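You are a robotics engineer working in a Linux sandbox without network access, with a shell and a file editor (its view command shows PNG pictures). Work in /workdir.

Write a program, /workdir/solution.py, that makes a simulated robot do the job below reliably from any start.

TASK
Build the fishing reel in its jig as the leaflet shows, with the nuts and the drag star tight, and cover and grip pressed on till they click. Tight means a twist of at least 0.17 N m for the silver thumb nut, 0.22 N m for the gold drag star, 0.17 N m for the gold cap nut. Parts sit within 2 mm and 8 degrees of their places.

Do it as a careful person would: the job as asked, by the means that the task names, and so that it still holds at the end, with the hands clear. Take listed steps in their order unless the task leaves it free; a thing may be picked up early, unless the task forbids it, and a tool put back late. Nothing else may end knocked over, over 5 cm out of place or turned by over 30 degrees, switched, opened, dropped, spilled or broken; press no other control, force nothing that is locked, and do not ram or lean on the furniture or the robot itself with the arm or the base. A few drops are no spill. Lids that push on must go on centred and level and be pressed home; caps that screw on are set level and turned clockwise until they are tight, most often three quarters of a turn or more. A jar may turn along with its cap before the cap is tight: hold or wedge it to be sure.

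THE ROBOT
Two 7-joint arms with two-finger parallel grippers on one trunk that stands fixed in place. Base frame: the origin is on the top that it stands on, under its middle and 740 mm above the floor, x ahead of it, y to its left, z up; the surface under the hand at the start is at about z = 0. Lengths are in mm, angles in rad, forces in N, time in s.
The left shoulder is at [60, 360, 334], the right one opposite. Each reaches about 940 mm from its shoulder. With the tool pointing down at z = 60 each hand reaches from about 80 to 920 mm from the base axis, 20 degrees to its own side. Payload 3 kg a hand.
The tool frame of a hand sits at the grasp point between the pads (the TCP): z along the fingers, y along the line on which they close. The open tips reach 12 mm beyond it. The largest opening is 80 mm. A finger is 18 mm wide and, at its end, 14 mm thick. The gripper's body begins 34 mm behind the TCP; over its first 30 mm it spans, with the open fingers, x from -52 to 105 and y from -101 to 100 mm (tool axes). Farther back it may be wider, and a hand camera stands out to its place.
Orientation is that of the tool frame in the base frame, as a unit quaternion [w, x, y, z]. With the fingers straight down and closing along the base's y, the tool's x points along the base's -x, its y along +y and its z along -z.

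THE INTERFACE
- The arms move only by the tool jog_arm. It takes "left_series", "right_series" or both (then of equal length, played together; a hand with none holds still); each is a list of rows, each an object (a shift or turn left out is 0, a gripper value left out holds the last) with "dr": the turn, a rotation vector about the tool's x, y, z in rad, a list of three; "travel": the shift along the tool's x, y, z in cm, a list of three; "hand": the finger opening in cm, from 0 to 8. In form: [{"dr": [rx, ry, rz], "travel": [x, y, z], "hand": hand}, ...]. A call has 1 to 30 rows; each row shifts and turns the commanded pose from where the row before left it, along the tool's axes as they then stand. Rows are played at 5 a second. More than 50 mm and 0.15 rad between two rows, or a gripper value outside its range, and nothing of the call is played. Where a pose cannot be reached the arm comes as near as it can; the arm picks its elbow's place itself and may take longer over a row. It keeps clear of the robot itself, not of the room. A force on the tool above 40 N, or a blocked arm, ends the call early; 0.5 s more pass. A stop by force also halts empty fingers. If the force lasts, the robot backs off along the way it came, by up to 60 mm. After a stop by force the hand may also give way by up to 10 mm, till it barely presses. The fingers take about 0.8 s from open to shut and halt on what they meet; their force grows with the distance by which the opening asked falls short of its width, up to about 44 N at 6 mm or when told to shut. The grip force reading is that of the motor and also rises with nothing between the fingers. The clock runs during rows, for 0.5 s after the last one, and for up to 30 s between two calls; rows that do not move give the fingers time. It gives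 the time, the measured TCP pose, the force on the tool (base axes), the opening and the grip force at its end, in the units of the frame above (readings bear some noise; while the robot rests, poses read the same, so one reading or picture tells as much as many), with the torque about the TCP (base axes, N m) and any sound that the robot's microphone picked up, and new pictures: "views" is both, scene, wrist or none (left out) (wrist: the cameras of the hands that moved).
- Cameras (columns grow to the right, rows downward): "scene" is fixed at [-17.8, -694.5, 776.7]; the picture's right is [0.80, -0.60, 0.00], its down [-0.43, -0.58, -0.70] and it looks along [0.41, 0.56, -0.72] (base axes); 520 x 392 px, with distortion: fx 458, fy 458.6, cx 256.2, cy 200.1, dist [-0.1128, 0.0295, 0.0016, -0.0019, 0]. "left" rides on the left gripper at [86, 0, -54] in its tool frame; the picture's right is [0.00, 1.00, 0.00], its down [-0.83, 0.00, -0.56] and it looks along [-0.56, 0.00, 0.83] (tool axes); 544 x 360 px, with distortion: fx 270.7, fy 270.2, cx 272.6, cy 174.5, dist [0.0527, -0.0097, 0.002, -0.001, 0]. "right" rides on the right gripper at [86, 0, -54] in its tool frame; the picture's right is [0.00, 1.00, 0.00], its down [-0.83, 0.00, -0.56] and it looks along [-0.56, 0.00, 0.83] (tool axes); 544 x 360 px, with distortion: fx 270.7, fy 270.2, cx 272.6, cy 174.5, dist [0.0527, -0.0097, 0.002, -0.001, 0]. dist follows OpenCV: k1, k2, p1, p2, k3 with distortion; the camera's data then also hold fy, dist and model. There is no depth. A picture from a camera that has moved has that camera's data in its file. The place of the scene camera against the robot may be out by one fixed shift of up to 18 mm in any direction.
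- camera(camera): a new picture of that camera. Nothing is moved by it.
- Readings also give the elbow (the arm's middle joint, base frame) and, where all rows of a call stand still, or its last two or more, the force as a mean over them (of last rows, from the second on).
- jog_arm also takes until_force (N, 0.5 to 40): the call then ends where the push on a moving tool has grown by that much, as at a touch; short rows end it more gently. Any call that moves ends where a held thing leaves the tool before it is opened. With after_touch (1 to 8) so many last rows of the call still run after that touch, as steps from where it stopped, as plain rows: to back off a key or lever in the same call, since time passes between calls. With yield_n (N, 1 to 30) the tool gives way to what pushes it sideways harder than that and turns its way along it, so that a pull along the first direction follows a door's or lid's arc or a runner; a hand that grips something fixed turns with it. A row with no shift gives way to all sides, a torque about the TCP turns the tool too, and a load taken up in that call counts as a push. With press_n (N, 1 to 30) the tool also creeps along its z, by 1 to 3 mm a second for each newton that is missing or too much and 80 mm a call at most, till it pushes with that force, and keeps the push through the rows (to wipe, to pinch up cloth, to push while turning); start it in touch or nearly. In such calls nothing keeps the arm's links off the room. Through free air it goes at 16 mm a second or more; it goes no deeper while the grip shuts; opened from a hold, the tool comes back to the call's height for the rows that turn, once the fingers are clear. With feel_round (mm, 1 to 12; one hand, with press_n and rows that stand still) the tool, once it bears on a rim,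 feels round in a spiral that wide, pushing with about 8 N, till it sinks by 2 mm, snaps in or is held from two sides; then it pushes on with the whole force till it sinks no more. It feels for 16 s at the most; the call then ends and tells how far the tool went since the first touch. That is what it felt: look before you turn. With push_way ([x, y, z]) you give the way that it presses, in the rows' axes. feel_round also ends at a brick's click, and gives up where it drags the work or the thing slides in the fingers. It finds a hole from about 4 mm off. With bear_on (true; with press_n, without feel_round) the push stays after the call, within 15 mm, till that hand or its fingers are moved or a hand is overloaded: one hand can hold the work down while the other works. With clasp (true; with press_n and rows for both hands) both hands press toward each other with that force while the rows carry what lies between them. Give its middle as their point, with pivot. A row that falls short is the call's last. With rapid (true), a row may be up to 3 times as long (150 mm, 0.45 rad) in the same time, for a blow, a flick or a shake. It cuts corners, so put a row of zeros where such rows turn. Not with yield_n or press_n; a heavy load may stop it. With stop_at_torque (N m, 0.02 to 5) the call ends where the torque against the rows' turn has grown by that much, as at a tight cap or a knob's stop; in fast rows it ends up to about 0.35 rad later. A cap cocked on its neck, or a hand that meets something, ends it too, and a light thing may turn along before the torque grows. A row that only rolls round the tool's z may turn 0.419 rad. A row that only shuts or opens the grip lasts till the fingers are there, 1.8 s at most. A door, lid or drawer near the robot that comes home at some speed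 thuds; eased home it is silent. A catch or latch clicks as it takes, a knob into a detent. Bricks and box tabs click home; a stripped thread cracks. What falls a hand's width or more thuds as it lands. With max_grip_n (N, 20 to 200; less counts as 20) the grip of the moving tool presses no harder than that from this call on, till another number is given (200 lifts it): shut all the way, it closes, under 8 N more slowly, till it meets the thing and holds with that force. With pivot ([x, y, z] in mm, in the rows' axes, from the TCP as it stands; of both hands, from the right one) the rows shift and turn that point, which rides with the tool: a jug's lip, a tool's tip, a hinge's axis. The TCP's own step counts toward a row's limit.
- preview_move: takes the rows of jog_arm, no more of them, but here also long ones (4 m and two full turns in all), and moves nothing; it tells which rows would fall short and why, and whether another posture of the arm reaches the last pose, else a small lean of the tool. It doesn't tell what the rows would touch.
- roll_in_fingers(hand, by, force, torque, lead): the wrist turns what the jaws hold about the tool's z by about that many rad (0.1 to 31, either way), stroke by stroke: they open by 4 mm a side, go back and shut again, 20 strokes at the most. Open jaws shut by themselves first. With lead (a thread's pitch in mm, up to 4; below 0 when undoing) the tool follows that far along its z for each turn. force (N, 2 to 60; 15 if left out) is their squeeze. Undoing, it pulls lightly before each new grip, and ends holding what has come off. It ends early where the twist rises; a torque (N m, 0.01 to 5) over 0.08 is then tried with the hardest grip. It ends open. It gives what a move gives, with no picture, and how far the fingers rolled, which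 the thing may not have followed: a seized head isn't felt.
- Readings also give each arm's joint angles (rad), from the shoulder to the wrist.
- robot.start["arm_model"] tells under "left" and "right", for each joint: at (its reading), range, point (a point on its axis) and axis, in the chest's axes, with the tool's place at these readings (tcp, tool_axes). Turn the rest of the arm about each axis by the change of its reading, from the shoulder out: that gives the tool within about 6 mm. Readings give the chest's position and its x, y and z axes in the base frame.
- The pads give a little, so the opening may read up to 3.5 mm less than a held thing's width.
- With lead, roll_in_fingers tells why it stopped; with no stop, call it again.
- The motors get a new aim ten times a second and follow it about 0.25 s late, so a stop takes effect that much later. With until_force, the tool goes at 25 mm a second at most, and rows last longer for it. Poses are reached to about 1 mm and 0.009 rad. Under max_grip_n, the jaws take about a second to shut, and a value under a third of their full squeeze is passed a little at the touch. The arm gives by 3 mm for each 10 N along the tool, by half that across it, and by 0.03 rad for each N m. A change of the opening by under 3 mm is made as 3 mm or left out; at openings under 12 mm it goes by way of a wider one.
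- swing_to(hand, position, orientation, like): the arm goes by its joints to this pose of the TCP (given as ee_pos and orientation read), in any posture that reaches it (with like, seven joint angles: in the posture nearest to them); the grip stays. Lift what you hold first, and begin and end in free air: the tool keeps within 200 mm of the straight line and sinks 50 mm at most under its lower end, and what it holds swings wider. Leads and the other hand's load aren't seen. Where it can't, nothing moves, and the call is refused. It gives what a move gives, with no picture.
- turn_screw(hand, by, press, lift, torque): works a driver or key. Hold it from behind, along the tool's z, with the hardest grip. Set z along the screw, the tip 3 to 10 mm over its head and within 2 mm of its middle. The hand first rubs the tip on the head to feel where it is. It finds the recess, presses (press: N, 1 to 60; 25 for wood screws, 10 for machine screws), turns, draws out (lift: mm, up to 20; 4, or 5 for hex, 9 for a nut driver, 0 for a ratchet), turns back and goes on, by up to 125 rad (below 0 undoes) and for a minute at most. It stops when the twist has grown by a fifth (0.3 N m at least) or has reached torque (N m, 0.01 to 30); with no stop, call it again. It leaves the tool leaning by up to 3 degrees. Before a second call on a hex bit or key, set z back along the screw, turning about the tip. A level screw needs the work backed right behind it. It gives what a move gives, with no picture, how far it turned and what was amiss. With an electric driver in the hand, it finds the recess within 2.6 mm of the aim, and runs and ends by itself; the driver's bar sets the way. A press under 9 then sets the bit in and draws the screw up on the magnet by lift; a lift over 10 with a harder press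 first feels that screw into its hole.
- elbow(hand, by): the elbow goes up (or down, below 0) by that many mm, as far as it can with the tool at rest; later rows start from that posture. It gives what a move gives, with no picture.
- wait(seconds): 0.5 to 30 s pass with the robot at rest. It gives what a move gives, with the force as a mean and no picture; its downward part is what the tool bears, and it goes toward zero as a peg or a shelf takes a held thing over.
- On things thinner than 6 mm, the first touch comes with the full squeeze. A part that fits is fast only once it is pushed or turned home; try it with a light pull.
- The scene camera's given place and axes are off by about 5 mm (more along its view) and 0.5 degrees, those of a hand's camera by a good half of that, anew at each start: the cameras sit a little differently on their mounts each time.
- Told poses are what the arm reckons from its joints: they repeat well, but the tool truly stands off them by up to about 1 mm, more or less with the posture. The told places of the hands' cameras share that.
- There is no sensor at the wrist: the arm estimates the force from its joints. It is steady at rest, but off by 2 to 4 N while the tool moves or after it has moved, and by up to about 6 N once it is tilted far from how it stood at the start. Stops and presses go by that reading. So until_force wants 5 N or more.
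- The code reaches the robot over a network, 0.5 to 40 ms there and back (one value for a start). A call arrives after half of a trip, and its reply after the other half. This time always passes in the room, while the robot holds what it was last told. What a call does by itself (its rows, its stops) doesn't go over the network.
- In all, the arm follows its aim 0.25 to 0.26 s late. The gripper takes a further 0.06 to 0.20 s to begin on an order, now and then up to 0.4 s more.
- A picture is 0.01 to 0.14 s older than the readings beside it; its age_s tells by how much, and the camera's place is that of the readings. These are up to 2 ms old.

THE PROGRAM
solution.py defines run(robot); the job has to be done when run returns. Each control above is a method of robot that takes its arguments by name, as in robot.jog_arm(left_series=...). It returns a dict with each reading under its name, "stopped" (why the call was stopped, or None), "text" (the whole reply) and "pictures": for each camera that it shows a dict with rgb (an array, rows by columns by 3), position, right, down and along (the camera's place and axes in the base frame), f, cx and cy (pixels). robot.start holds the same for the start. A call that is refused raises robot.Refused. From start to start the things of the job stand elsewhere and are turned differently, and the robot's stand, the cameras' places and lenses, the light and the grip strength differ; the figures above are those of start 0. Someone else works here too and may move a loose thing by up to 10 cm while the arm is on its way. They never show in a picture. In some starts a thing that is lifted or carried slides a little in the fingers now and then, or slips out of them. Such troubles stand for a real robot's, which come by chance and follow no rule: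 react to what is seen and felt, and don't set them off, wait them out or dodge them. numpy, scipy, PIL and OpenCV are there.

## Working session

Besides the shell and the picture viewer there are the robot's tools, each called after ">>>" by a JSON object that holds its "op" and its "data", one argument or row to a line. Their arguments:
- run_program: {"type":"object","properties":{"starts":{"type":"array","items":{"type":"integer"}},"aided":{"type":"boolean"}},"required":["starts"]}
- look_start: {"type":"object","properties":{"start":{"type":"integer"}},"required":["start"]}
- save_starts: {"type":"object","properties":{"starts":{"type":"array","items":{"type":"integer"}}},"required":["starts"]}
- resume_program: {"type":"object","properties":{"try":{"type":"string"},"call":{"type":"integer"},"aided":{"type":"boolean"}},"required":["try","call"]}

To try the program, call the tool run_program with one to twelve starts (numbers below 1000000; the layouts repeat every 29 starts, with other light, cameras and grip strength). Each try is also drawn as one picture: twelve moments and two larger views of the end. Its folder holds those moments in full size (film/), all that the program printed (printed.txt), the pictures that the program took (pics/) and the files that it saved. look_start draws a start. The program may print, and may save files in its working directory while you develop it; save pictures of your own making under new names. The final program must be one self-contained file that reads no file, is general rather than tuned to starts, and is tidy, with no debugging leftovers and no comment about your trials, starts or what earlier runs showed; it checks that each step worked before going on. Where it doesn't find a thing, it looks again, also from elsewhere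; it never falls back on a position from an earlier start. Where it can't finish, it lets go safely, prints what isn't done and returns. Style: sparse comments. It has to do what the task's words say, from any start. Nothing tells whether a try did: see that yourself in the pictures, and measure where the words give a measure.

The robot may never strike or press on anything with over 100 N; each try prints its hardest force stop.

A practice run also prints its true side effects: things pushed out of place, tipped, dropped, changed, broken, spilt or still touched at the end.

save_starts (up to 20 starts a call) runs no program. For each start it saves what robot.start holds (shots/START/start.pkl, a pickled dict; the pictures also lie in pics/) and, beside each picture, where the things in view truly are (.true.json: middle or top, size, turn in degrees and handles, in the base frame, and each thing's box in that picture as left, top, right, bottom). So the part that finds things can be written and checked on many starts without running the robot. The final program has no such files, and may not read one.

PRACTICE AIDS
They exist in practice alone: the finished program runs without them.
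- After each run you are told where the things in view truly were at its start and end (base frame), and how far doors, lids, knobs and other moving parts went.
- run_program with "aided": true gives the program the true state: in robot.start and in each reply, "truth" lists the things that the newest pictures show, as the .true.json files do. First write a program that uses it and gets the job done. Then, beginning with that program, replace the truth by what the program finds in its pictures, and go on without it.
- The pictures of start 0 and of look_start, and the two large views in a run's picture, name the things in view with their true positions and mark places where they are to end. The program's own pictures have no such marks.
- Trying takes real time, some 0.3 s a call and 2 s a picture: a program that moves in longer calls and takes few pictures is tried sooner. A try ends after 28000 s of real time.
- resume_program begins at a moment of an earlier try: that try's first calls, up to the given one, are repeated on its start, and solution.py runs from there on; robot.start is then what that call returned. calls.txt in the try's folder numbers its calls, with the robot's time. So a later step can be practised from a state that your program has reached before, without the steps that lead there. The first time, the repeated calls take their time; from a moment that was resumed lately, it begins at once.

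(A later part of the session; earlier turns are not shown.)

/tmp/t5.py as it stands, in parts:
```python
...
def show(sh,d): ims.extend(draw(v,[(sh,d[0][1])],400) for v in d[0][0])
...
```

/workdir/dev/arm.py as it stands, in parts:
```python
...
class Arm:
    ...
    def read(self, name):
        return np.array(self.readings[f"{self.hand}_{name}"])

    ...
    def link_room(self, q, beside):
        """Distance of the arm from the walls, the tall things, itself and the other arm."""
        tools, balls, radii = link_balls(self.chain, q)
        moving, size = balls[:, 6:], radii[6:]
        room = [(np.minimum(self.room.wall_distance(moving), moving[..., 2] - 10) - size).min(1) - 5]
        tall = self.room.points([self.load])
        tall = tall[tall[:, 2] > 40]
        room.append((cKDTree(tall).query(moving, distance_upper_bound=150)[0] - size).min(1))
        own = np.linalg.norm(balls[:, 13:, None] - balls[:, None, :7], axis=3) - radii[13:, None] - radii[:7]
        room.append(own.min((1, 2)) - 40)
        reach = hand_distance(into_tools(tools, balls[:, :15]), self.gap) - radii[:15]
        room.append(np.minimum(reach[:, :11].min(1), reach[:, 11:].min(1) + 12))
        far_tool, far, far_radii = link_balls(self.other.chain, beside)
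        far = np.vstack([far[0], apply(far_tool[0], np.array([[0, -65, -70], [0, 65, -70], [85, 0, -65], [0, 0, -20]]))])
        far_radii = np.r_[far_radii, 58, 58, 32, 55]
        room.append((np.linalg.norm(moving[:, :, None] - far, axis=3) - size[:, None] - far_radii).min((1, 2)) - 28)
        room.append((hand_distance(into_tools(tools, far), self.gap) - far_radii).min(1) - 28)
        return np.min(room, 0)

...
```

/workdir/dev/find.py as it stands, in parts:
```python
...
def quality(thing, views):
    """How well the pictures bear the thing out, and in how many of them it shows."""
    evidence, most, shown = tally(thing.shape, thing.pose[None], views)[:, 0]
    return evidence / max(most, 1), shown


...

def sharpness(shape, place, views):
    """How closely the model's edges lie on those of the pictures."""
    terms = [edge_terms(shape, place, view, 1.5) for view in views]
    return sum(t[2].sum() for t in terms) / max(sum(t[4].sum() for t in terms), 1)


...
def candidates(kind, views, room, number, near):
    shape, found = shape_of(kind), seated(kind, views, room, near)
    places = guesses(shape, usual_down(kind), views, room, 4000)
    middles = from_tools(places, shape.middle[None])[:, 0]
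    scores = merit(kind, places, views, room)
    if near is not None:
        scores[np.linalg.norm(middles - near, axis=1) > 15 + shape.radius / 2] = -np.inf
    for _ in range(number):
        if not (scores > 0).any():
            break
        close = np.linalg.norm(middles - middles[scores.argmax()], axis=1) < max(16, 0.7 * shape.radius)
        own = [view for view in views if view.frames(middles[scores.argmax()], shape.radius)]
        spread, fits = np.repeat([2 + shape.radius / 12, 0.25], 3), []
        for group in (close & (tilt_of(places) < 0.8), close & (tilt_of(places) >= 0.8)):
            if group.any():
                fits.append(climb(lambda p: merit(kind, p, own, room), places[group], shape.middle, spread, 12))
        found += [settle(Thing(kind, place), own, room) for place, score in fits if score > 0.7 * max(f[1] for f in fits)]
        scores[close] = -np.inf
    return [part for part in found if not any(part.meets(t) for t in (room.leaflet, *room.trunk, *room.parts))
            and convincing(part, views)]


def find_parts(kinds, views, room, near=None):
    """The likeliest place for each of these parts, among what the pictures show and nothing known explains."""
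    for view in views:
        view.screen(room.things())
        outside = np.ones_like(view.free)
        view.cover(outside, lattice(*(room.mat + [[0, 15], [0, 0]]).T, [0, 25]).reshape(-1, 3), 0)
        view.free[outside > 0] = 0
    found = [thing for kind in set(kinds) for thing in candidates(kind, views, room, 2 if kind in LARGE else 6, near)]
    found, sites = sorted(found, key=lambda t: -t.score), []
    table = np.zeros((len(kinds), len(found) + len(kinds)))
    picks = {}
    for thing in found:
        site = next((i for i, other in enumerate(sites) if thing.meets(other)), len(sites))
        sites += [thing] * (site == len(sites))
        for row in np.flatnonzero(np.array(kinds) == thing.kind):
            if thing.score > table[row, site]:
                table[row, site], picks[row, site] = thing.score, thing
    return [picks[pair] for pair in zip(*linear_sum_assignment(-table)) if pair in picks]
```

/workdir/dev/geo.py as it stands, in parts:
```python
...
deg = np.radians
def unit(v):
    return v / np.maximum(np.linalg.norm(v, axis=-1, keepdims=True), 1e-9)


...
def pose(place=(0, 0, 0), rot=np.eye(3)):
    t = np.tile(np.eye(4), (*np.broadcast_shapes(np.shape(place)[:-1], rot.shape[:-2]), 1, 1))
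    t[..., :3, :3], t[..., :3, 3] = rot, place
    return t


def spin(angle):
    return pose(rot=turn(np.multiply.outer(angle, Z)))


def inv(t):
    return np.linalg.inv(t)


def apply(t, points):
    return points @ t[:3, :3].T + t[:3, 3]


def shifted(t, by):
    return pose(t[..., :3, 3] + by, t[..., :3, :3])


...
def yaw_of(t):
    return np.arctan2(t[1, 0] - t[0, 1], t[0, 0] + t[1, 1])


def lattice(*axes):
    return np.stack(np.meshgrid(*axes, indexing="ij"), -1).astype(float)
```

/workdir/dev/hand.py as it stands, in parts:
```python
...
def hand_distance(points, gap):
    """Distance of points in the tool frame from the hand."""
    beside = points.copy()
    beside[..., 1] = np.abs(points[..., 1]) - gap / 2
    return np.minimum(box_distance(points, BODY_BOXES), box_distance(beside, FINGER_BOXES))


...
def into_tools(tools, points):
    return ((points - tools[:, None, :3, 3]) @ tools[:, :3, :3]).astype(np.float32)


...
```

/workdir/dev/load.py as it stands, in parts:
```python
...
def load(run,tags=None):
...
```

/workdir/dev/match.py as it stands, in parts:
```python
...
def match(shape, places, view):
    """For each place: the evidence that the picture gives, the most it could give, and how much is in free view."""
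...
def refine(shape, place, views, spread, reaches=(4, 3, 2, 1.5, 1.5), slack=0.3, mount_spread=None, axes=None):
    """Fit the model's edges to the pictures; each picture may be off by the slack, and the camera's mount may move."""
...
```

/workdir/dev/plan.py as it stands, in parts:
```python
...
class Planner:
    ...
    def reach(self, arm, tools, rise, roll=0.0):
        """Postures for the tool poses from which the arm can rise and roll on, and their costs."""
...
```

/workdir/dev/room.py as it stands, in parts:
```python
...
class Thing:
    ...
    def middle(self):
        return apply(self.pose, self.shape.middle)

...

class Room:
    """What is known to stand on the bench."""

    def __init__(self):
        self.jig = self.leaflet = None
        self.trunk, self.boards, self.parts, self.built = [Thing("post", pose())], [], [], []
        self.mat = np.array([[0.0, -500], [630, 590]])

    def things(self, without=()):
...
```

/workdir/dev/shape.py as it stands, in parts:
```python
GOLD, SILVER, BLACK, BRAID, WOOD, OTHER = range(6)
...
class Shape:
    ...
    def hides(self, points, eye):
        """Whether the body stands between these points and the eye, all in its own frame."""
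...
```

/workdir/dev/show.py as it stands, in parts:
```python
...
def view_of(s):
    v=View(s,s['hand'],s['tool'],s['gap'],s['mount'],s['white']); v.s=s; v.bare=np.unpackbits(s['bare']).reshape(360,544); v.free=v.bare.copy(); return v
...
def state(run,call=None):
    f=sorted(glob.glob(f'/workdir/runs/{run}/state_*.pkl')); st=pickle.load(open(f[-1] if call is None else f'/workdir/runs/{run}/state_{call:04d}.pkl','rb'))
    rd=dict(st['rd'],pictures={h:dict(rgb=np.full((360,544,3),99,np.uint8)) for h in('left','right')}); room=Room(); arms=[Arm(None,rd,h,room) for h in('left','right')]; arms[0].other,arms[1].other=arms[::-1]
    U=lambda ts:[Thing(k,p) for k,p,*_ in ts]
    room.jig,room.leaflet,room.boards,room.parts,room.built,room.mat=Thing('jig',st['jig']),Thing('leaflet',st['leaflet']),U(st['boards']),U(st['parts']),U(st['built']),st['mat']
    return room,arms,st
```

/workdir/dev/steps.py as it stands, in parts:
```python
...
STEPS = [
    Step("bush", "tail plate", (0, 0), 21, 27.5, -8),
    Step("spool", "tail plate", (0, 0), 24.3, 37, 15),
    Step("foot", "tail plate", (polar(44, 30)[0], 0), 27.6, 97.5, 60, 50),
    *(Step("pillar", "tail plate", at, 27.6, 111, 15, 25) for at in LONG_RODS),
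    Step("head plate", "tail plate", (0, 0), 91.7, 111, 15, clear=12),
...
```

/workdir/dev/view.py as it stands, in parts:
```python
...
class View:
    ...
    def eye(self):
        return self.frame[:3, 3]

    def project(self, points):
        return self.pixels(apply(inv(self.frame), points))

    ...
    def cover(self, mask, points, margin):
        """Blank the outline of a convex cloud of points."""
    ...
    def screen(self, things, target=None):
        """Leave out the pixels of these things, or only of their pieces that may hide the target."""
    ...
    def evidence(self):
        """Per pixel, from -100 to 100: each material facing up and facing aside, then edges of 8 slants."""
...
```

```bash
cd /workdir/dev; mkdir -p old/ctx6; cp *.py old/ctx6/; python3 - <<'E'
import re
def sub(f,a,b,n=1):
    s=open(f).read(); assert s.count(a)>=1,(f,a); assert n!=1 or s.count(a)==1,(f,a,s.count(a)); open(f,'w').write(s.replace(a,b))
# mask and voids
sub('find.py','view.cover(outside, lattice(*(room.mat + [[0, 15], [0, 0]]).T, [0, 25]).reshape(-1, 3), 0)','view.cover(outside, lattice(*(room.mat + [[0, 10], [-12, -12]]).T, [0]).reshape(-1, 3), 0)')
sub('find.py','''    if near is not None:
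        scores[np.linalg.norm(middles - near, axis=1) > 15 + shape.radius / 2] = -np.inf
''','''    if near is not None:
        scores[np.linalg.norm(middles - near, axis=1) > 15 + shape.radius / 2] = -np.inf
    for void in room.voids if near is None else ():
        scores[np.linalg.norm(middles - void, axis=1) < 20] = -np.inf
''')
sub('find.py','''def sharpness(''','''def vanished(part, views):
    """Whether the pictures fail to bear the part out and show the bare bench in its place."""
    cells = [(view, view.cells(view.project(apply(part.pose, part.shape.skin)))) for view in views]
    other = np.hstack([view.evidence[at][view.free[at] > 0, 2 * OTHER + 1] for view, at in cells] + [0])
    return quality(part, views)[0] < 0.1 and other.mean() < (60 if part.shape.radius > 15 else 0)


def sharpness(''')
sub('room.py','''        self.mat = np.array([[0.0, -500], [630, 590]])''','''        self.mat, self.voids = np.array([[0.0, -500], [630, 590]]), []''')
sub('room.py','''class Room:''','''class Assembly:
    """Things that sit on each other, as one shape for the fit of edges."""

    def __init__(self, things, place):
        self.members, self.outlooks = [(thing.shape, inv(place) @ thing.pose) for thing in things], []
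        self.point = np.vstack([apply(own, shape.point) for shape, own in self.members])
        self.tangent = np.vstack([shape.tangent @ own[:3, :3].T for shape, own in self.members])
        self.length, self.middle = np.hstack([shape.length for shape, _ in self.members]), np.zeros(3)

    def seen_edges(self, eye):
        for earlier, index in self.outlooks:
            if np.linalg.norm(eye - earlier) < 20:
                return index, None
        starts = np.cumsum([0] + [len(shape.point) for shape, _ in self.members])
        index = np.hstack([start + shape.seen_edges(apply(inv(own), eye))[0] for start, (shape, own) in zip(starts, self.members)])
        for start, end, (shape, own) in zip(starts, starts[1:], self.members):
            points = self.point[index] + 1.5 * unit(eye - self.point[index])
            index = index[(index >= start) & (index < end) | ~shape.hides(apply(inv(own), points), apply(inv(own), eye))]
        self.outlooks.append((eye, index))
        return index, None


class Room:''')
sub('arm.py','''        room.append((hand_distance(into_tools(tools, far), self.gap) - far_radii).min(1) - 28)''','''        reach = hand_distance(into_tools(tools, far), self.gap) - far_radii
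        room.append(np.minimum(reach[:, :3].min(1) - 8, reach[:, 3:].min(1) - 28))''')
E
cat > /tmp/t51.py <<'E'
# host fit: old vs assembly on recorded pairs
import sys; sys.argv=['x']
exec(open('/workdir/dev/show.py').read())
np.set_printoptions(precision=2)
import time
def fit(room,host,views,part,loads,new):
    body=[host] if host.kind=='crank' or not new else [t for t in room.built if t is not part and t.kind not in('star','crank')]
    for v,l in zip(views,loads): v.screen(l+[t for t in room.built if t not in body and t.middle[2]>host.pose[2,3]])
    P=host.pose; spread,reaches=(1,1,.5,.001,.001,.03),(3,2,1.5,1.5)
    if host.kind=='tail plate':
        jig=refine(room.jig.shape,room.jig.pose,views,(1,1,.5,.001,.001,.003),reaches,.08); D=jig@inv(room.jig.pose)
    else: D=np.eye(4)
    sh=Assembly(body,P) if new else host.shape; P=D@P
    turns=np.array([0,-3,3,-6,6]); fits=[refine(sh,P@spin(deg(a)),views,spread,reaches,.08) for a in turns]
    marks=np.array([sharpness(sh,f,views) for f in fits])-.004*np.abs(turns)
    return fits[marks.argmax()],marks,np.degrees([yaw_of(f) for f in fits])
for k in map(int,os.environ['K'].split()):
    run=f'027_start{k}'; states=sorted(glob.glob(f'/workdir/runs/{run}/state_*.pkl'))
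    for f in states:
        call=int(f[-8:-4]); room,arms,st=state(run,call); step=STEPS[st['step']]
        S=[s for g in glob.glob(f'/workdir/runs/{run}/shots_{st["step"]:02d}_*.pkl') for s in pickle.load(open(g,'rb')) if any(t=='host' for t,_ in s['notes'])][:4]
        host=next(t for t in room.built if t.kind==step.host)
        # make the built things consistent with the host
        for t,sp in zip(room.built[1:],STEPS):
            if t is not host:
                h=room.built[0] if False else host
                at=apply(host.pose,np.array([*sp.at,0])); t.pose=pose([*at[:2],sp.seat+host.pose[2,3]-(91.7 if host.kind=='frame' else 0)])@spin(yaw_of(host.pose))
        if host.kind=='frame': room.built[0].pose=shifted(host.pose,-Z*91.7)
        for i in range(0,len(S)-1,2):
            V=[view_of(s) for s in S[i:i+2]]; loads=[[Thing(s['load'][0],s['tool']@s['load'][1])] if s['load'] else [] for s in S[i:i+2]]
            part=None
            if not S[i]['load']:
                at=apply(host.pose,np.array([*step.at,0])); part=Thing(step.kind,pose([*at[:2],step.seat])@spin(yaw_of(host.pose))); room.built.append(part)
            t0=time.time(); a,ma,ya=fit(room,host,V,part,loads,False); t1=time.time(); b,mb,yb=fit(room,host,V,part,loads,True)
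            print(k,step.kind[:6],'chk' if part else 'mnt','old',a[:3,3]-host.pose[:3,3],round(np.degrees(yaw_of(a)),1),'new',b[:3,3]-host.pose[:3,3],round(np.degrees(yaw_of(b)),1),mb,yb.round(1),round(time.time()-t1,1))
            if part: room.built.pop()
E
K="5 11" python3 /tmp/t51.py > /tmp/o1 2>&1 & K="9" python3 /tmp/t51.py > /tmp/o2 2>&1; wait; cat /tmp/o1 /tmp/o2 | sed 's/  */ /g'
```

```text
5 bush mnt old [ 0.43 -0.23 1.14] 0.1 new [ 0.43 -0.23 1.13] 0.1 [0.39 0.26 0.27 0.24 0.22] [ 0.1 -2.6 2.3 -5.8 5.6] 0.1
5 bush chk old [ 0.4 -0.23 0.89] -0.1 new [ 0.4 -0.23 0.89] -0.1 [0.36 0.24 0.26 0.2 0.21] [-0.1 -2.3 1.7 -6.2 5.8] 0.1
5 spool mnt old [ 0.44 -0.73 -0.72] 0.1 new [ 0.42 -0.65 -0.78] 0.1 [0.39 0.36 0.37 0.29 0.3 ] [ 0.1 -0.7 0.9 -6.1 6.5] 0.1
5 spool chk old [ 0.22 0.09 -0.22] 0.1 new [ 0.23 0.09 -0.22] 0.1 [0.31 0.3 0.29 0.28 0.25] [ 0.1 -2.8 2.2 -5.4 5.3] 0.1
5 foot mnt old [-0.19 -0.01 -0.04] 0.4 new [-0.21 -0.26 -0.24] 0.5 [0.3 0.26 0.27 0.24 0.25] [ 0.5 -1.1 2. -5.9 6.9] 0.1
5 foot chk old [ 0.18 0.07 -0.15] 0.6 new [ 0.19 -0.04 -0.09] 0.2 [0.28 0.23 0.25 0.21 0.21] [ 0.2 -1.5 1.4 -6.2 6.3] 0.2
5 pillar mnt old [ 0.17 -0.21 -0.19] -1.9 new [-0.67 -0.36 -0.27] 0.3 [0.35 0.28 0.26 0.25 0.25] [ 0.3 -1.4 3.6 -5.4 6.8] 0.2
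5 pillar chk old [-0.47 0.53 0.54] -1.3 new [-0.94 0.3 0.52] 0.0 [0.28 0.28 0.26 0.24 0.24] [ 0. -1.4 3.5 -5. 6.7] 0.2
5 pillar mnt old [-1. 0.76 -0.26] -0.7 new [-0.8 0.19 -0.26] -1.2 [0.36 0.28 0.32 0.26 0.27] [-1.2 -4. 0.2 -7.4 3.8] 0.2
5 pillar chk old [-0.66 0.42 -0.54] -1.4 new [-0.56 0.16 -0.23] -1.0 [0.28 0.22 0.23 0.2 0.19] [-1. -4.4 1. -7.6 4.1] 0.2
11 bush mnt old [0.5 0.36 0.97] -0.0 new [0.49 0.36 0.97] -0.0 [0.34 0.21 0.21 0.19 0.21] [-0. -2.4 2.9 -6. 6. ] 0.1
11 bush chk old [0.18 0.17 0.9 ] -0.1 new [0.18 0.17 0.9 ] -0.1 [0.34 0.26 0.22 0.18 0.18] [-0.1 -1.8 2.6 -6.1 6.2] 0.1
11 spool mnt old [-0.52 -0.84 -0.56] -0.1 new [-0.52 -0.8 -0.61] -0.1 [0.32 0.3 0.28 0.25 0.25] [-0.1 -0.8 1.3 -6.1 6.4] 0.1
11 spool chk old [ 0.22 0.01 -0.89] 0.5 new [ 0.22 0.01 -0.89] 0.5 [0.32 0.22 0.24 0.21 0.19] [ 0.5 -2.2 1.8 -6. 6.4] 0.1
11 foot mnt old [-0.72 0.1 0.63] -0.1 new [-0.86 0.05 0.5 ] -0.1 [0.29 0.22 0.25 0.22 0.22] [-0.1 -1.6 2.4 -6.6 6.5] 0.1
11 foot chk old [-0.64 0.33 -0.36] -0.5 new [-0.61 0.09 -0.09] -0.1 [0.23 0.22 0.2 0.19 0.19] [-0.1 -1.7 3. -5. 6.4] 0.2
11 pillar mnt old [ 0.39 -0.59 -0.31] -0.3 new [ 0.44 -0.64 0.28] 0.2 [0.28 0.21 0.24 0.2 0.2 ] [ 0.2 -3.2 1.6 -6.5 5.8] 0.2
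11 pillar chk old [ 0.6 -0.93 -0. ] -0.4 new [ 0.45 -1.06 -0.1 ] 0.3 [0.29 0.25 0.27 0.24 0.25] [ 0.3 -3.2 2.2 -6. 5.4] 0.2
11 pillar mnt old [-0.31 0.52 0.24] 0.3 new [-0.45 0.08 -0.01] 0.1 [0.32 0.26 0.25 0.23 0.24] [ 0.1 -2. 2.6 -5.7 6.1] 0.2
11 pillar chk old [-0.06 0.39 -0.24] -0.0 new [-0.32 0.15 0.15] 0.0 [0.27 0.25 0.24 0.22 0.21] [ 0. -2.3 2.6 -5.7 5.8] 0.2
9 bush mnt old [ 0.42 -0.06 0.67] 0.3 new [ 0.42 -0.07 0.67] 0.3 [0.37 0.24 0.23 0.18 0.2 ] [ 0.3 -2.4 2.9 -6. 6. ] 0.1
9 bush chk old [ 0.77 -0.1 0.7 ] 0.1 new [ 0.76 -0.1 0.7 ] 0.1 [0.3 0.25 0.2 0.16 0.17] [ 0.1 -1.5 2. -6. 6.1] 0.2
9 spool mnt old [-0.6 -0.08 -0.24] -0.0 new [-0.58 -0.08 -0.23] -0.0 [0.4 0.38 0.38 0.32 0.28] [-0. -0.7 0.7 -6.6 6.1] 0.1
9 spool chk old [-0.03 0.04 -0.19] 0.7 new [-0.03 0.04 -0.2 ] 0.7 [0.28 0.2 0.26 0.18 0.16] [ 0.7 -2.1 1.2 -6.5 6.4] 0.1
9 foot mnt old [-0.59 1.15 -0.43] 0.4 new [-0.96 1.09 -0.29] 0.1 [0.29 0.27 0.24 0.23 0.24] [ 0.1 -0.8 2.7 -5.6 6.5] 0.1
9 foot chk old [-0.6 0.32 -0.08] 0.6 new [-0.81 0.2 -0.03] 0.3 [0.29 0.27 0.27 0.24 0.25] [ 0.3 -0.7 2.3 -4.2 6.2] 0.2
9 pillar mnt old [ 1.82 -0.34 0.15] 1.7 new [ 0.76 -0.19 -0.16] -0.4 [0.22 0.28 0.2 0.2 0.18] [ 1.7 -0.4 5.4 -3.1 8.2] 0.2
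9 pillar chk old [ 0.3 -0.77 -0.01] -0.4 new [-0.07 -0.75 0.33] -0.3 [0.24 0.25 0.23 0.21 0.21] [ 2.7 -0.3 5.5 -2.1 8.8] 0.2
9 pillar mnt old [-0.18 0.22 -0.03] -0.1 new [-0.42 -0.15 0.01] -0.3 [0.33 0.25 0.27 0.23 0.23] [-0.3 -3.2 1.3 -6.7 5.2] 0.2
9 pillar chk old [-0.21 0.17 -0.43] -0.9 new [-0.28 0.03 -0.29] -0.2 [0.25 0.2 0.23 0.19 0.19] [-0.2 -3.2 1. -6.6 5.1] 0.2
9 head p mnt old [-0.28 0.44 0.66] 0.0 new [-0.76 0.35 0.11] 0.0 [0.32 0.23 0.24 0.21 0.22] [ 0. -3.2 2. -6.4 5.4] 0.2
9 head p chk old [-0.58 0.6 -0.32] -0.2 new [-0.55 0.63 -0.33] -0.1 [0.42 0.36 0.38 0.28 0.27] [-0.1 -1.3 0.3 -6.1 5.8] 0.1
9 nut mnt old [ 0.26 -0.41 -0.36] 0.4 new [ 0.22 -0.39 -0.3 ] 0.3 [0.23 0.14 0.18 0.13 0.13] [ 0.3 -2.8 2.2 -5.6 6. ] 0.1
9 nut chk old [-0.23 -0.07 -0.28] -2.8 new [-0.07 0.03 -0.14] -2.5 [0.25 0.28 0.19 0.18 0.17] [-1.1 -2.5 3.4 -5.3 5.8] 0.2
9 nut mnt old [-0.24 0.43 0.15] -2.7 new [-0.24 0.39 0.19] -2.7 [0.26 0.2 0.18 0.16 0.16] [-2.7 -4.8 -0. -8.6 3.5] 0.1
9 nut chk old [-0.33 0.41 -0.16] -3.3 new [-0.27 0.51 0.08] -2.9 [0.24 0.21 0.21 0.17 0.18] [-2.9 -5.2 -0.3 -8.6 2.9] 0.2
9 pinion mnt old [-0.23 0.23 -0.09] -3.8 new [-0.22 0.3 0.37] -3.0 [0.36 0.28 0.25 0.19 0.19] [-3. -4.7 -0.7 -8.6 2.7] 0.2
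9 pinion chk old [-0.32 0.08 0.09] -3.4 new [-0.22 -0.02 0.58] -3.0 [0.3 0.23 0.21 0.17 0.16] [-3. -4.9 -1.1 -8.8 2.7] 0.2
9 gear mnt old [ 0.19 0. -0.7 ] -3.6 new [ 0.37 0.03 -0.33] -3.4 [0.34 0.23 0.28 0.17 0.18] [-3.4 -5.3 -2.1 -9.5 2. ] 0.2
9 gear chk old [ 0.19 -0. -0.22] -3.5 new [ 0.32 -0.08 -0.03] -3.2 [0.32 0.22 0.28 0.19 0.19] [-3.2 -6. -2.2 -9.7 2. ] 0.2
9 black mnt old [ 0.01 -0.38 -0.3 ] -3.9 new [ 0.22 -0.26 -0.25] -3.3 [0.32 0.22 0.31 0.2 0.19] [-3.3 -6.4 -2.3 -9.3 1.4] 0.2
9 black chk old [ 0.14 0.13 -0.16] -1.9 new [ 0.09 -0.11 0.21] -3.2 [0.29 0.25 0.27 0.22 0.22] [-3.2 -6. -1.9 -9.3 1.6] 0.2
9 steel mnt old [ 0.12 0.12 -0.03] -3.7 new [ 0.12 0.11 -0.02] -3.2 [0.32 0.22 0.3 0.19 0.19] [-3.2 -5.9 -2.2 -9.3 2.5] 0.2
9 steel chk old [ 0.04 -0.12 0.14] -3.3 new [ 0.11 -0.06 0.33] -3.1 [0.29 0.24 0.27 0.22 0.21] [-3.1 -5.9 -1.8 -9.4 2.1] 0.2
9 black mnt old [-0.05 0.08 -0.07] -4.0 new [0.13 0.1 0.04] -3.3 [0.32 0.27 0.29 0.19 0.18] [-3.3 -4.9 -2.1 -9. 2.5] 0.2
9 black chk old [-0. -0.01 -0.09] -3.6 new [0.03 0.06 0.13] -3.0 [0.29 0.25 0.27 0.22 0.21] [-3. -5.6 -1.6 -9.2 2.5] 0.2
9 sleeve mnt old [-0.5 0.27 0.37] -3.8 new [-0.26 0.31 0.8 ] -3.3 [0.38 0.28 0.32 0.22 0.22] [-3.3 -5.1 -2.1 -8.8 2.4] 0.2
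9 sleeve chk old [-0.27 0.14 0.52] -3.7 new [-0.06 0.29 0.65] -3.2 [0.33 0.22 0.24 0.19 0.19] [-3.2 -6.2 -1.5 -9.5 2.2] 0.2
9 cover mnt old [ 0.34 0.19 -0.39] -4.6 new [ 0.4 -0.1 -0.38] -3.2 [0.31 0.19 0.29 0.17 0.17] [-3.2 -5.7 -2. -9.1 2.3] 0.2
9 cover chk old [-0.13 0.12 0.02] -3.4 new [ 0.11 -0.01 -0.28] -3.3 [0.3 0.21 0.25 0.18 0.17] [-3.3 -6.4 -1.9 -9.4 2.4] 0.2
9 star mnt old [ 0.33 -0.11 -0.53] -2.8 new [ 0.4 -0.14 -0.01] -3.0 [0.3 0.17 0.26 0.14 0.14] [-3. -6.1 -2. -9.2 2.3] 0.2
9 star chk old [ 0.55 -0.31 0.03] -2.2 new [ 0.66 -0.36 -0.06] -1.0 [0.28 0.2 0.3 0.18 0.21] [-2.3 -6.3 -1. -9.3 1.3] 0.2
```

```bash
cd /workdir; sed -i 's/(1,1,.5,.001,.001,.03),(3,2,1.5,1.5)/(1,1,.5,.001,.001,.03),((3,2,1.5,1.5) if not new else (4,3,3,2,2,2,1.5,1.5,1.5))/; s/-.004\*np.abs(turns)/-.3*np.abs([yaw_of(f@inv(P)) for f in fits])/' /tmp/t51.py; K="5 11 14" python3 /tmp/t51.py > /tmp/o1 2>&1 & K="9 0" python3 /tmp/t51.py > /tmp/o2 2>&1; wait; cat /tmp/o1 /tmp/o2 | sed 's/  */ /g; s/\[ /[/g' | python3 -c "
import sys,re,collections
D=collections.defaultdict(list)
for l in sys.stdin:
    m=re.match(r'(\d+) .*old \[.*?\] (\S+) new \[.*?\] (\S+) \[(.*?)\] \[(.*?)\]',l)
    if m: D[m[1]].append((m[2],m[3]))
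    else: print(l[:150])
for k,v in D.items(): print(k,'old',' '.join(a for a,b in v)); print(k,'new',' '.join(b for a,b in v))
"; tail -3 /tmp/o2
```

```text
5 old 0.1 -0.1 0.1 0.1 0.4 0.6 -1.9 -1.3 -0.7 -1.4
5 new -0.0 -0.2 -0.0 0.7 0.7 0.4 0.2 -0.2 -0.9 -0.7
11 old -0.0 -0.1 -0.1 0.5 -0.1 -0.5 -0.3 -0.4 0.3 -0.0
11 new 0.0 0.0 -0.2 0.6 0.8 -0.9 0.5 0.7 0.1 0.0
14 old 0.3 0.2 -0.1 0.7 -0.0 -0.4 -0.1 -0.6 -0.6 -0.5 0.2 -0.0 -0.1 -0.8 -1.4 -4.5 -2.1 -2.8
14 new 0.3 0.1 0.1 0.8 0.2 -0.4 0.1 0.3 0.4 0.6 0.1 0.1 0.0 -0.4 -1.5 -2.6 -2.3 -2.6
9 old 0.3 0.1 -0.0 0.7 0.4 0.6 1.7 -0.4 -0.1 -0.9 0.0 -0.2 0.4 -2.8 -2.7 -3.3 -4.2 -3.4 -3.6 -3.5 -3.9 -1.9 -3.7 -3.3 -4.3 -3.6 -3.8 -3.7 -4.6 -3.4 -2.8 -2.2
9 new 0.3 0.2 -0.0 0.8 0.1 0.5 -0.3 1.6 -0.2 0.1 0.1 -0.2 0.3 -2.4 -2.6 -3.1 -3.1 -3.1 -3.3 -3.1 -2.8 -2.9 -3.5 -2.8 -2.7 -2.4 -3.3 -2.9 -3.1 -3.2 -2.8 -1.4
0 old -0.1 -0.2 -0.2 -0.2 -0.2 -0.5 -0.3 -0.2 -0.4 -1.0 -0.5 -0.8 -1.1 -3.8 -3.4 -3.9 -3.5 -4.0 -3.4 -3.2 -3.9 -4.4 -4.0 -2.2
0 new -0.1 -0.2 -0.2 -0.3 -0.1 -0.3 -1.4 -1.2 -1.1 -0.8 -1.0 -0.4 -0.9 -2.8 -3.6 -3.5 -3.7 -2.9 -3.3 -3.4 -4.0 -3.6 -3.3 -3.3
0 black  chk old [ 0.04  0.43 -0.04] -4.4 new [0.13 1.08 1.16] -3.6 [0.34 0.33 0.28 0.25 0.24] [-3.6 -3.9 -1.2 -7.4  0.7] 0.4
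0 steel  mnt old [ 0.   -0.03 -0.1 ] -4.0 new [-0.22  0.43  0.75] -3.3 [0.3  0.29 0.25 0.25 0.18] [-3.3 -3.8 -0.9 -5.6  3.7] 0.3
0 steel  chk old [ 0.06 -0.03  0.14] -2.2 new [-0.13 -0.22  0.87] -3.3 [0.33 0.33 0.29 0.28 0.26] [-3.3 -3.5 -0.6 -5.8  2.9] 0.4
```

```bash
cd /workdir; grep -h "stroke\|screw\|STEP\|rest\|enter" runs/026_start2/log.txt | sed 's/  */ /g' | cut -c1-130 | sed -n '/STEP 17/,$p' | awk 'NR<5 || NR>24' | head -24; grep -n "def screw" -A3 dev/old/ctx5/*.py | head; grep -h "STEP" runs/026_start2/log.txt
```

```text
dev/old/ctx5/work.py:163:    def screw(self, arm, step, tool, pitch):
dev/old/ctx5/work.py-164-        axis, start, q = self.seat(step), shifted(tool, Z * (arm.tool[2, 3] - tool[2, 3])), arm.joints
dev/old/ctx5/work.py-165-        arm.load, total, quick = None, 0.0, 0
dev/old/ctx5/work.py-166-        while total < 9 * 2 * np.pi and quick < 3:
```

```bash
cd /workdir/dev; wc -l *.py; cat work.py
```

```text
   226 arm.py
   131 bench.py
    65 devlib.py
    15 devrun.py
     9 exp.py
    23 fake.py
   193 find.py
    77 geo.py
   167 grasp.py
    65 hand.py
    61 kin.py
    38 load.py
    96 match.py
    12 mos.py
    68 parts.py
   154 plan.py
   113 room.py
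    99 scout.py
   163 shape.py
    28 show.py
    61 steps.py
    21 t_find.py
   141 view.py
   256 work.py
  2282 total
class Fitting:
    """One step of the leaflet, and how far it has got."""

    def __init__(self, step, bench):
        self.step, self.kind, self.bench, self.room = step, step.kind, bench, bench.room
        self.planner = Planner(bench.arms, self.room)
        self.host = next(thing for thing in self.room.built if thing.kind == step.host)
        self.depth = step.entry - step.seat
        self.part = self.plan = self.twin = self.left_at = None
        self.fast, self.regrasps, self.regrips, self.patience = False, 0, 0, 18
        for arm in bench.arms:
            arm.shunned, arm.clicks = [], 0

    @property
    def seat(self):
        at = apply(self.host.pose, np.array([*self.step.at, self.step.entry - self.host.pose[2, 3]]))
        return pose([*at[:2], self.step.seat]) @ spin(yaw_of(self.host.pose))

    def complete(self):
        trouble = None
        while self.patience > 0:
            self.patience -= 1
            try:
                if trouble:
                    self.recover()
                trouble = None
                if self.left_at is None:
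                    self.fetch()
                elif self.verify():
                    return
            except Trouble as cause:
                log("TROUBLE", cause)  #D
                trouble = cause
        self.recover()
        raise trouble or Trouble(f"the {self.kind} does not go into its place")

    def recover(self):
        """Get the hands empty and clear."""
        for arm in self.bench.arms:
            arm.call("wait", seconds=1.0)
            part, slipped = arm.load, arm.lost_load
            if slipped or (arm.shut and not part):
                arm.let_go(0)
            arm.withdraw()
            if slipped and self.left_at is None:
                self.bench.missing.append(part.kind)
                self.bench.search(part.kind, arm.tool[:3, 3])
            elif arm.load:
                self.left_at = None
                self.set_down(arm)

    def fetch(self):
        """Bring the part to its place, or else to one where it can be taken better."""
        loose = [part for part in self.room.parts if part.kind == self.kind]
        if not loose:
            self.patience -= 4
            return self.bench.search(self.kind)
        part = self.part = self.part if self.part in loose else loose[0]
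        views = self.bench.inspect(part)
        for view in views: note(view, "inspect", [part])  #D
        t0 = time.process_time()  #D
        plan, direct = self.choose(part)
        log("plan", part.kind, part.middle, np.degrees(tilt_of(part.pose)), off_truth(part), direct, plan.cost, plan.arm.hand, "drop", plan.drop, "hold", plan.hold[:3, 3], "lean", np.degrees(np.arcsin(plan.hold[2, 0])), "cpu", time.process_time() - t0)  #D
        self.pick(part, plan, views)
        if direct:
            self.plan, self.twin = plan, inv(self.seat) @ plan.goal
            self.mount()
        else:
            self.set_down(plan.arm)

    def choose(self, part):
        """A plan, and whether it ends on the reel. What must go on level is taken there only from a level rest."""
        screw = self.step.finish == "screw"
        if tilt_of(part.pose) < 0.05 or self.regrasps > 2 or not (screw or self.kind == "head plate"):
            goals = self.seat @ twins(self.kind, 36 if screw else None)
            roll = (2 if self.kind in SPINS else 1.2) * STROKE * screw
            plan = self.planner.plan(part, goals, self.step.lean, self.step.drop, self.depth + 20, roll, 9 + 3 * self.regrasps)
            if plan:
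                return plan, True
        for down in downs_of(part):
            plan = self.planner.plan(part, self.planner.rest_goals(part, down), drop=3)
            if plan:
                return plan, False
        raise Trouble(f"the {self.kind} cannot be taken hold of")

    def pick(self, part, plan, earlier):
        arm, part.pose = plan.arm, plan.pick @ inv(plan.hold)
        arm.grip(plan.gap)
        views = self.bench.stereo(arm, shifted(plan.pick, Z * HOVER), plan.pick_joints, part.middle, [part])
        if self.bench.shown(part, views[-1:])[0] < 0.1:
            note(views[-1], "moved", [part])  #D
            raise Trouble(f"the {self.kind} was moved")
        self.bench.review(views, part)
        self.bench.shown(part, earlier + views)
        before = part.middle  #D
        settle(part, earlier + views, self.room, [0.8] * len(earlier) + [0.08] * len(views))
        log("  pick shift", part.middle - before, "tilt", np.degrees(tilt_of(part.pose)), off_truth(part), "q", quality(part, views), [sharpness(part.shape, part.pose, [v]) for v in earlier + views])  #D
        for view in views: note(view, "pick", [part])  #D
        arm.take(part, plan.hold, plan.width)
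        arm.move(shifted(arm.aim, Z * HOVER), step=12)

    def set_down(self, arm):
        part, (goal, q) = arm.load, self.planner.put_down(arm)
        arm.hover_over(goal @ inv(arm.load_pose), q, 25)
        arm.has_slid(arm.look())
        tool, height = goal @ inv(arm.load_pose), arm.aim[2, 3]
        arm.move(pose([*tool[:2, 3], height], tool[:3, :3]), shifted(tool, Z * 10), until_force=12)
        arm.jog(shifted(tool, -Z * 2), step=2, until_force=6)
        log("  set down", goal[:3, 3], arm.tool[2, 3] - tool[2, 3])  #D
        part.pose, self.regrasps = goal, self.regrasps + 1
        self.room.parts.append(part)
        arm.let_go(height)

    def find_host(self, views):
        """Fit the reel to these pictures: it has some play in its jig."""
        room, host, arm = self.room, self.host, self.plan.arm
        before = host.pose  #D
        for view in views:
            held = [Thing(self.kind, view.tool @ arm.load_pose)] if arm.load else []
            view.screen(held + [thing for thing in room.built if thing.middle[2] > host.pose[2, 3] and thing is not host])
        spread, reaches = (1, 1, 0.5, 0.001, 0.001, 0.03), (3, 2, 1.5, 1.5)
        if host.kind == "tail plate":
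            jig = refine(room.jig.shape, room.jig.pose, views, (1, 1, 0.5, 0.001, 0.001, 0.003), reaches, 0.08)
            host.pose, room.jig.pose = jig @ inv(room.jig.pose) @ host.pose, jig
        turns = np.array([0, -3, 3, -6, 6])
        fits = [refine(host.shape, host.pose @ spin(deg(angle)), views, spread, reaches, 0.08) for angle in turns]
        marks = np.array([sharpness(host.shape, fit, views) for fit in fits]) - 0.004 * np.abs(turns)
        host.pose = fits[marks.argmax()]
        log("  host", host.kind, host.pose[:3, 3] - before[:3, 3], np.degrees(rotvec(host.pose[:3, :3] @ before[:3, :3].T)), marks, "yaw", np.degrees(yaw_of(host.pose)), off_truth(host))  #D
        for view in views: note(view, "host", [host])  #D

    def mount(self):
        arm, clear = self.plan.arm, self.depth + self.step.clear
        hover, q = arm.lowest_hover(self.seat @ self.twin @ inv(arm.load_pose), self.plan.place_joints, clear + 17)
        views = self.bench.stereo(arm, hover, q, self.seat[:3, 3] + Z * self.depth, [self.host, self.room.jig])
        self.left_at, self.fast = clear, False
        arm.has_slid(views[-1])
        self.find_host(views)
        for _ in range(3):
            tool = self.seat @ self.twin @ inv(arm.load_pose)
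            over = pose([*tool[:2, 3], max(arm.aim[2, 3], tool[2, 3] + clear)], tool[:3, :3])
            arm.move(over, shifted(tool, Z * clear), step=5, until_force=10)
            if not arm.has_slid(arm.look()):
                break
        self.insert()

    def insert(self):
        """Lower the held part onto its seat, feeling for the way in where it bears on a rim, and make it fast."""
        arm, finish, part = self.plan.arm, self.step.finish, self.part
        tool, clear = self.seat @ self.twin @ inv(arm.load_pose), self.depth + self.step.clear
        release = 0 if finish else max(self.plan.drop, 3)
        inside = tool[2, 3] + max(self.depth - 1.5, release + 1.5)
        for _ in range(4):
            if arm.lower(tool[2, 3] + release) or arm.tool[2, 3] < inside or not arm.feel(tool[:2, 3]):
                break
        log("  inserted", arm.tool[:3, 3] - tool[:3, 3], "drop", self.plan.drop, "inside", inside - tool[2, 3])  #D
        if arm.tool[2, 3] > inside + 2.5 * (finish == "screw"):
            raise Trouble(f"the {self.kind} does not go in")
        arm.load, part.pose, self.left_at = None, self.seat, arm.tool[2, 3] - tool[2, 3]
        self.room.built.append(part)
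        if finish == "screw":
            arm.screw(part, self.seat @ self.twin @ self.plan.hold, self.plan.width)
        arm.let_go(tool[2, 3] + clear + 17)
        if finish == "click":
            arm.press(part.pose[:3, 3] + Z * part.shape.high[2], 24 * (self.kind == "cover"))
        self.fast = finish != "click" or arm.clicks > 0

    def locate(self):
        """Where close pictures show the part on its seat or over it, and how well the seat itself fits."""
        part, arm, views = self.part, self.plan.arm, []
        self.room.remove(part)
        part.pose = self.seat
        self.room.built.append(part)
        for slope in (50, 35):
            views += self.bench.scout.look_at(part.middle, 160, views, slope, [arm], [part])
        if not views:
            raise Trouble(f"the {self.kind} cannot be looked at")
        self.find_host(views)
        part.pose = self.seat
        self.bench.shown(part, views)
        turns = spin(deg(np.arange(0, 72, 3) if self.kind == "star" else np.zeros(1)))
        places = shifted(part.pose @ turns, np.arange(0, min(self.left_at + 12, self.depth + 8), 1.5)[:, None, None] * Z)
        evidence, most, shown = tally(part.shape, places.reshape(-1, 4, 4), views).reshape(3, len(places), -1)
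        scores = evidence / np.maximum(most, 1) * np.minimum(shown, 1)
        places, tilt = places[np.arange(len(places)), scores.argmax(1)], 0.06 if self.kind == "crank" else 0.02
        fits = [refine(part.shape, places[k], views, (0.7, 0.7, 0.5, tilt, tilt, 0.03), (3, 2, 1.5))
                for k in (0, *(2 + np.argsort(-scores.max(1)[2:])[:4]))]
        fits = fits[:1] + [fit for fit in fits[1:] if fit[2, 3] > self.step.seat + 3]
        marks = np.array([likeness(self.kind, fit, views) for fit in fits])
        best = (marks - 0.05 * (np.arange(len(fits)) > 0)).argmax()
        log("  check", [f[2, 3] - self.step.seat for f in fits], marks, best, fits[best][:3, 3] - self.seat[:3, 3], "true", off_truth(Thing(self.kind, fits[best])))  #D
        for view in views: note(view, "check", [Thing(self.kind, fits[best])])  #D
        return fits[best] if marks[best] > 0.33 else None, bool(best)

    def verify(self):
        """Whether the part is home; if it is not, go on with it from where it is."""
        part, (place, hanging) = self.part, self.locate()
        if place is None:
            self.bench.lose(part)
            self.bench.search(self.kind, part.middle)
            if self.kind not in self.bench.missing or not self.fast:
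                self.left_at = None
                return False
            self.bench.keep(part, self.room.built)
            place, hanging = part.pose, False
        out_of_reach = place[2, 3] - self.step.seat < self.plan.drop - 1 or self.regrips > 2
        if (self.fast and out_of_reach) if hanging else (self.fast or not self.step.finish):
            part.pose = pose(self.seat[:3, 3]) @ spin(yaw_of(place))
            if self.kind == "head plate":
                self.room.built[-1] = Thing("frame", part.pose)
            return True
        self.regrip(place)
        return False

    def regrip(self, place):
        arm, part, self.regrips = self.plan.arm, self.part, self.regrips + 1
        if self.kind == "star":
            self.twin = spin(-(yaw_of(self.seat @ self.twin @ inv(place)) % STROKE)) @ self.twin
        part.pose = shifted(self.seat @ self.twin, place[:3, 3] - self.seat[:3, 3])
        arm.grip(self.plan.width + 7)
        arm.hover_over(part.pose @ self.plan.hold, self.plan.place_joints, 35)
        arm.take(part, self.plan.hold, self.plan.width)
        self.insert()


def make_bench(robot):
    room, readings = Room(), dict(robot.start)
    left, right = (Hand(robot, readings, hand, room) for hand in ("left", "right"))
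    left.other, right.other = right, left
    return Bench([left, right], room)


def retire(arm):
    """Let go of anything that is still held, as low as possible, and take the hand away."""
    with suppress(Trouble):
        if arm.load:
            arm.lower(15)
    with suppress(Trouble):
        if arm.load or arm.shut:
            arm.let_go(0)
        arm.withdraw()
        arm.park()


def run(robot):
    bench, todo = make_bench(robot), list(STEPS)
    try:
        bench.learn()
        while todo:
            Fitting(todo[0], bench).complete()
            todo.pop(0)
        print("The reel is built.")
    except Exception as trouble:
        print(f"Stopped: {trouble}. Not fitted: {', '.join(step.kind for step in todo)}.")
    for arm in bench.arms:
        retire(arm)
```

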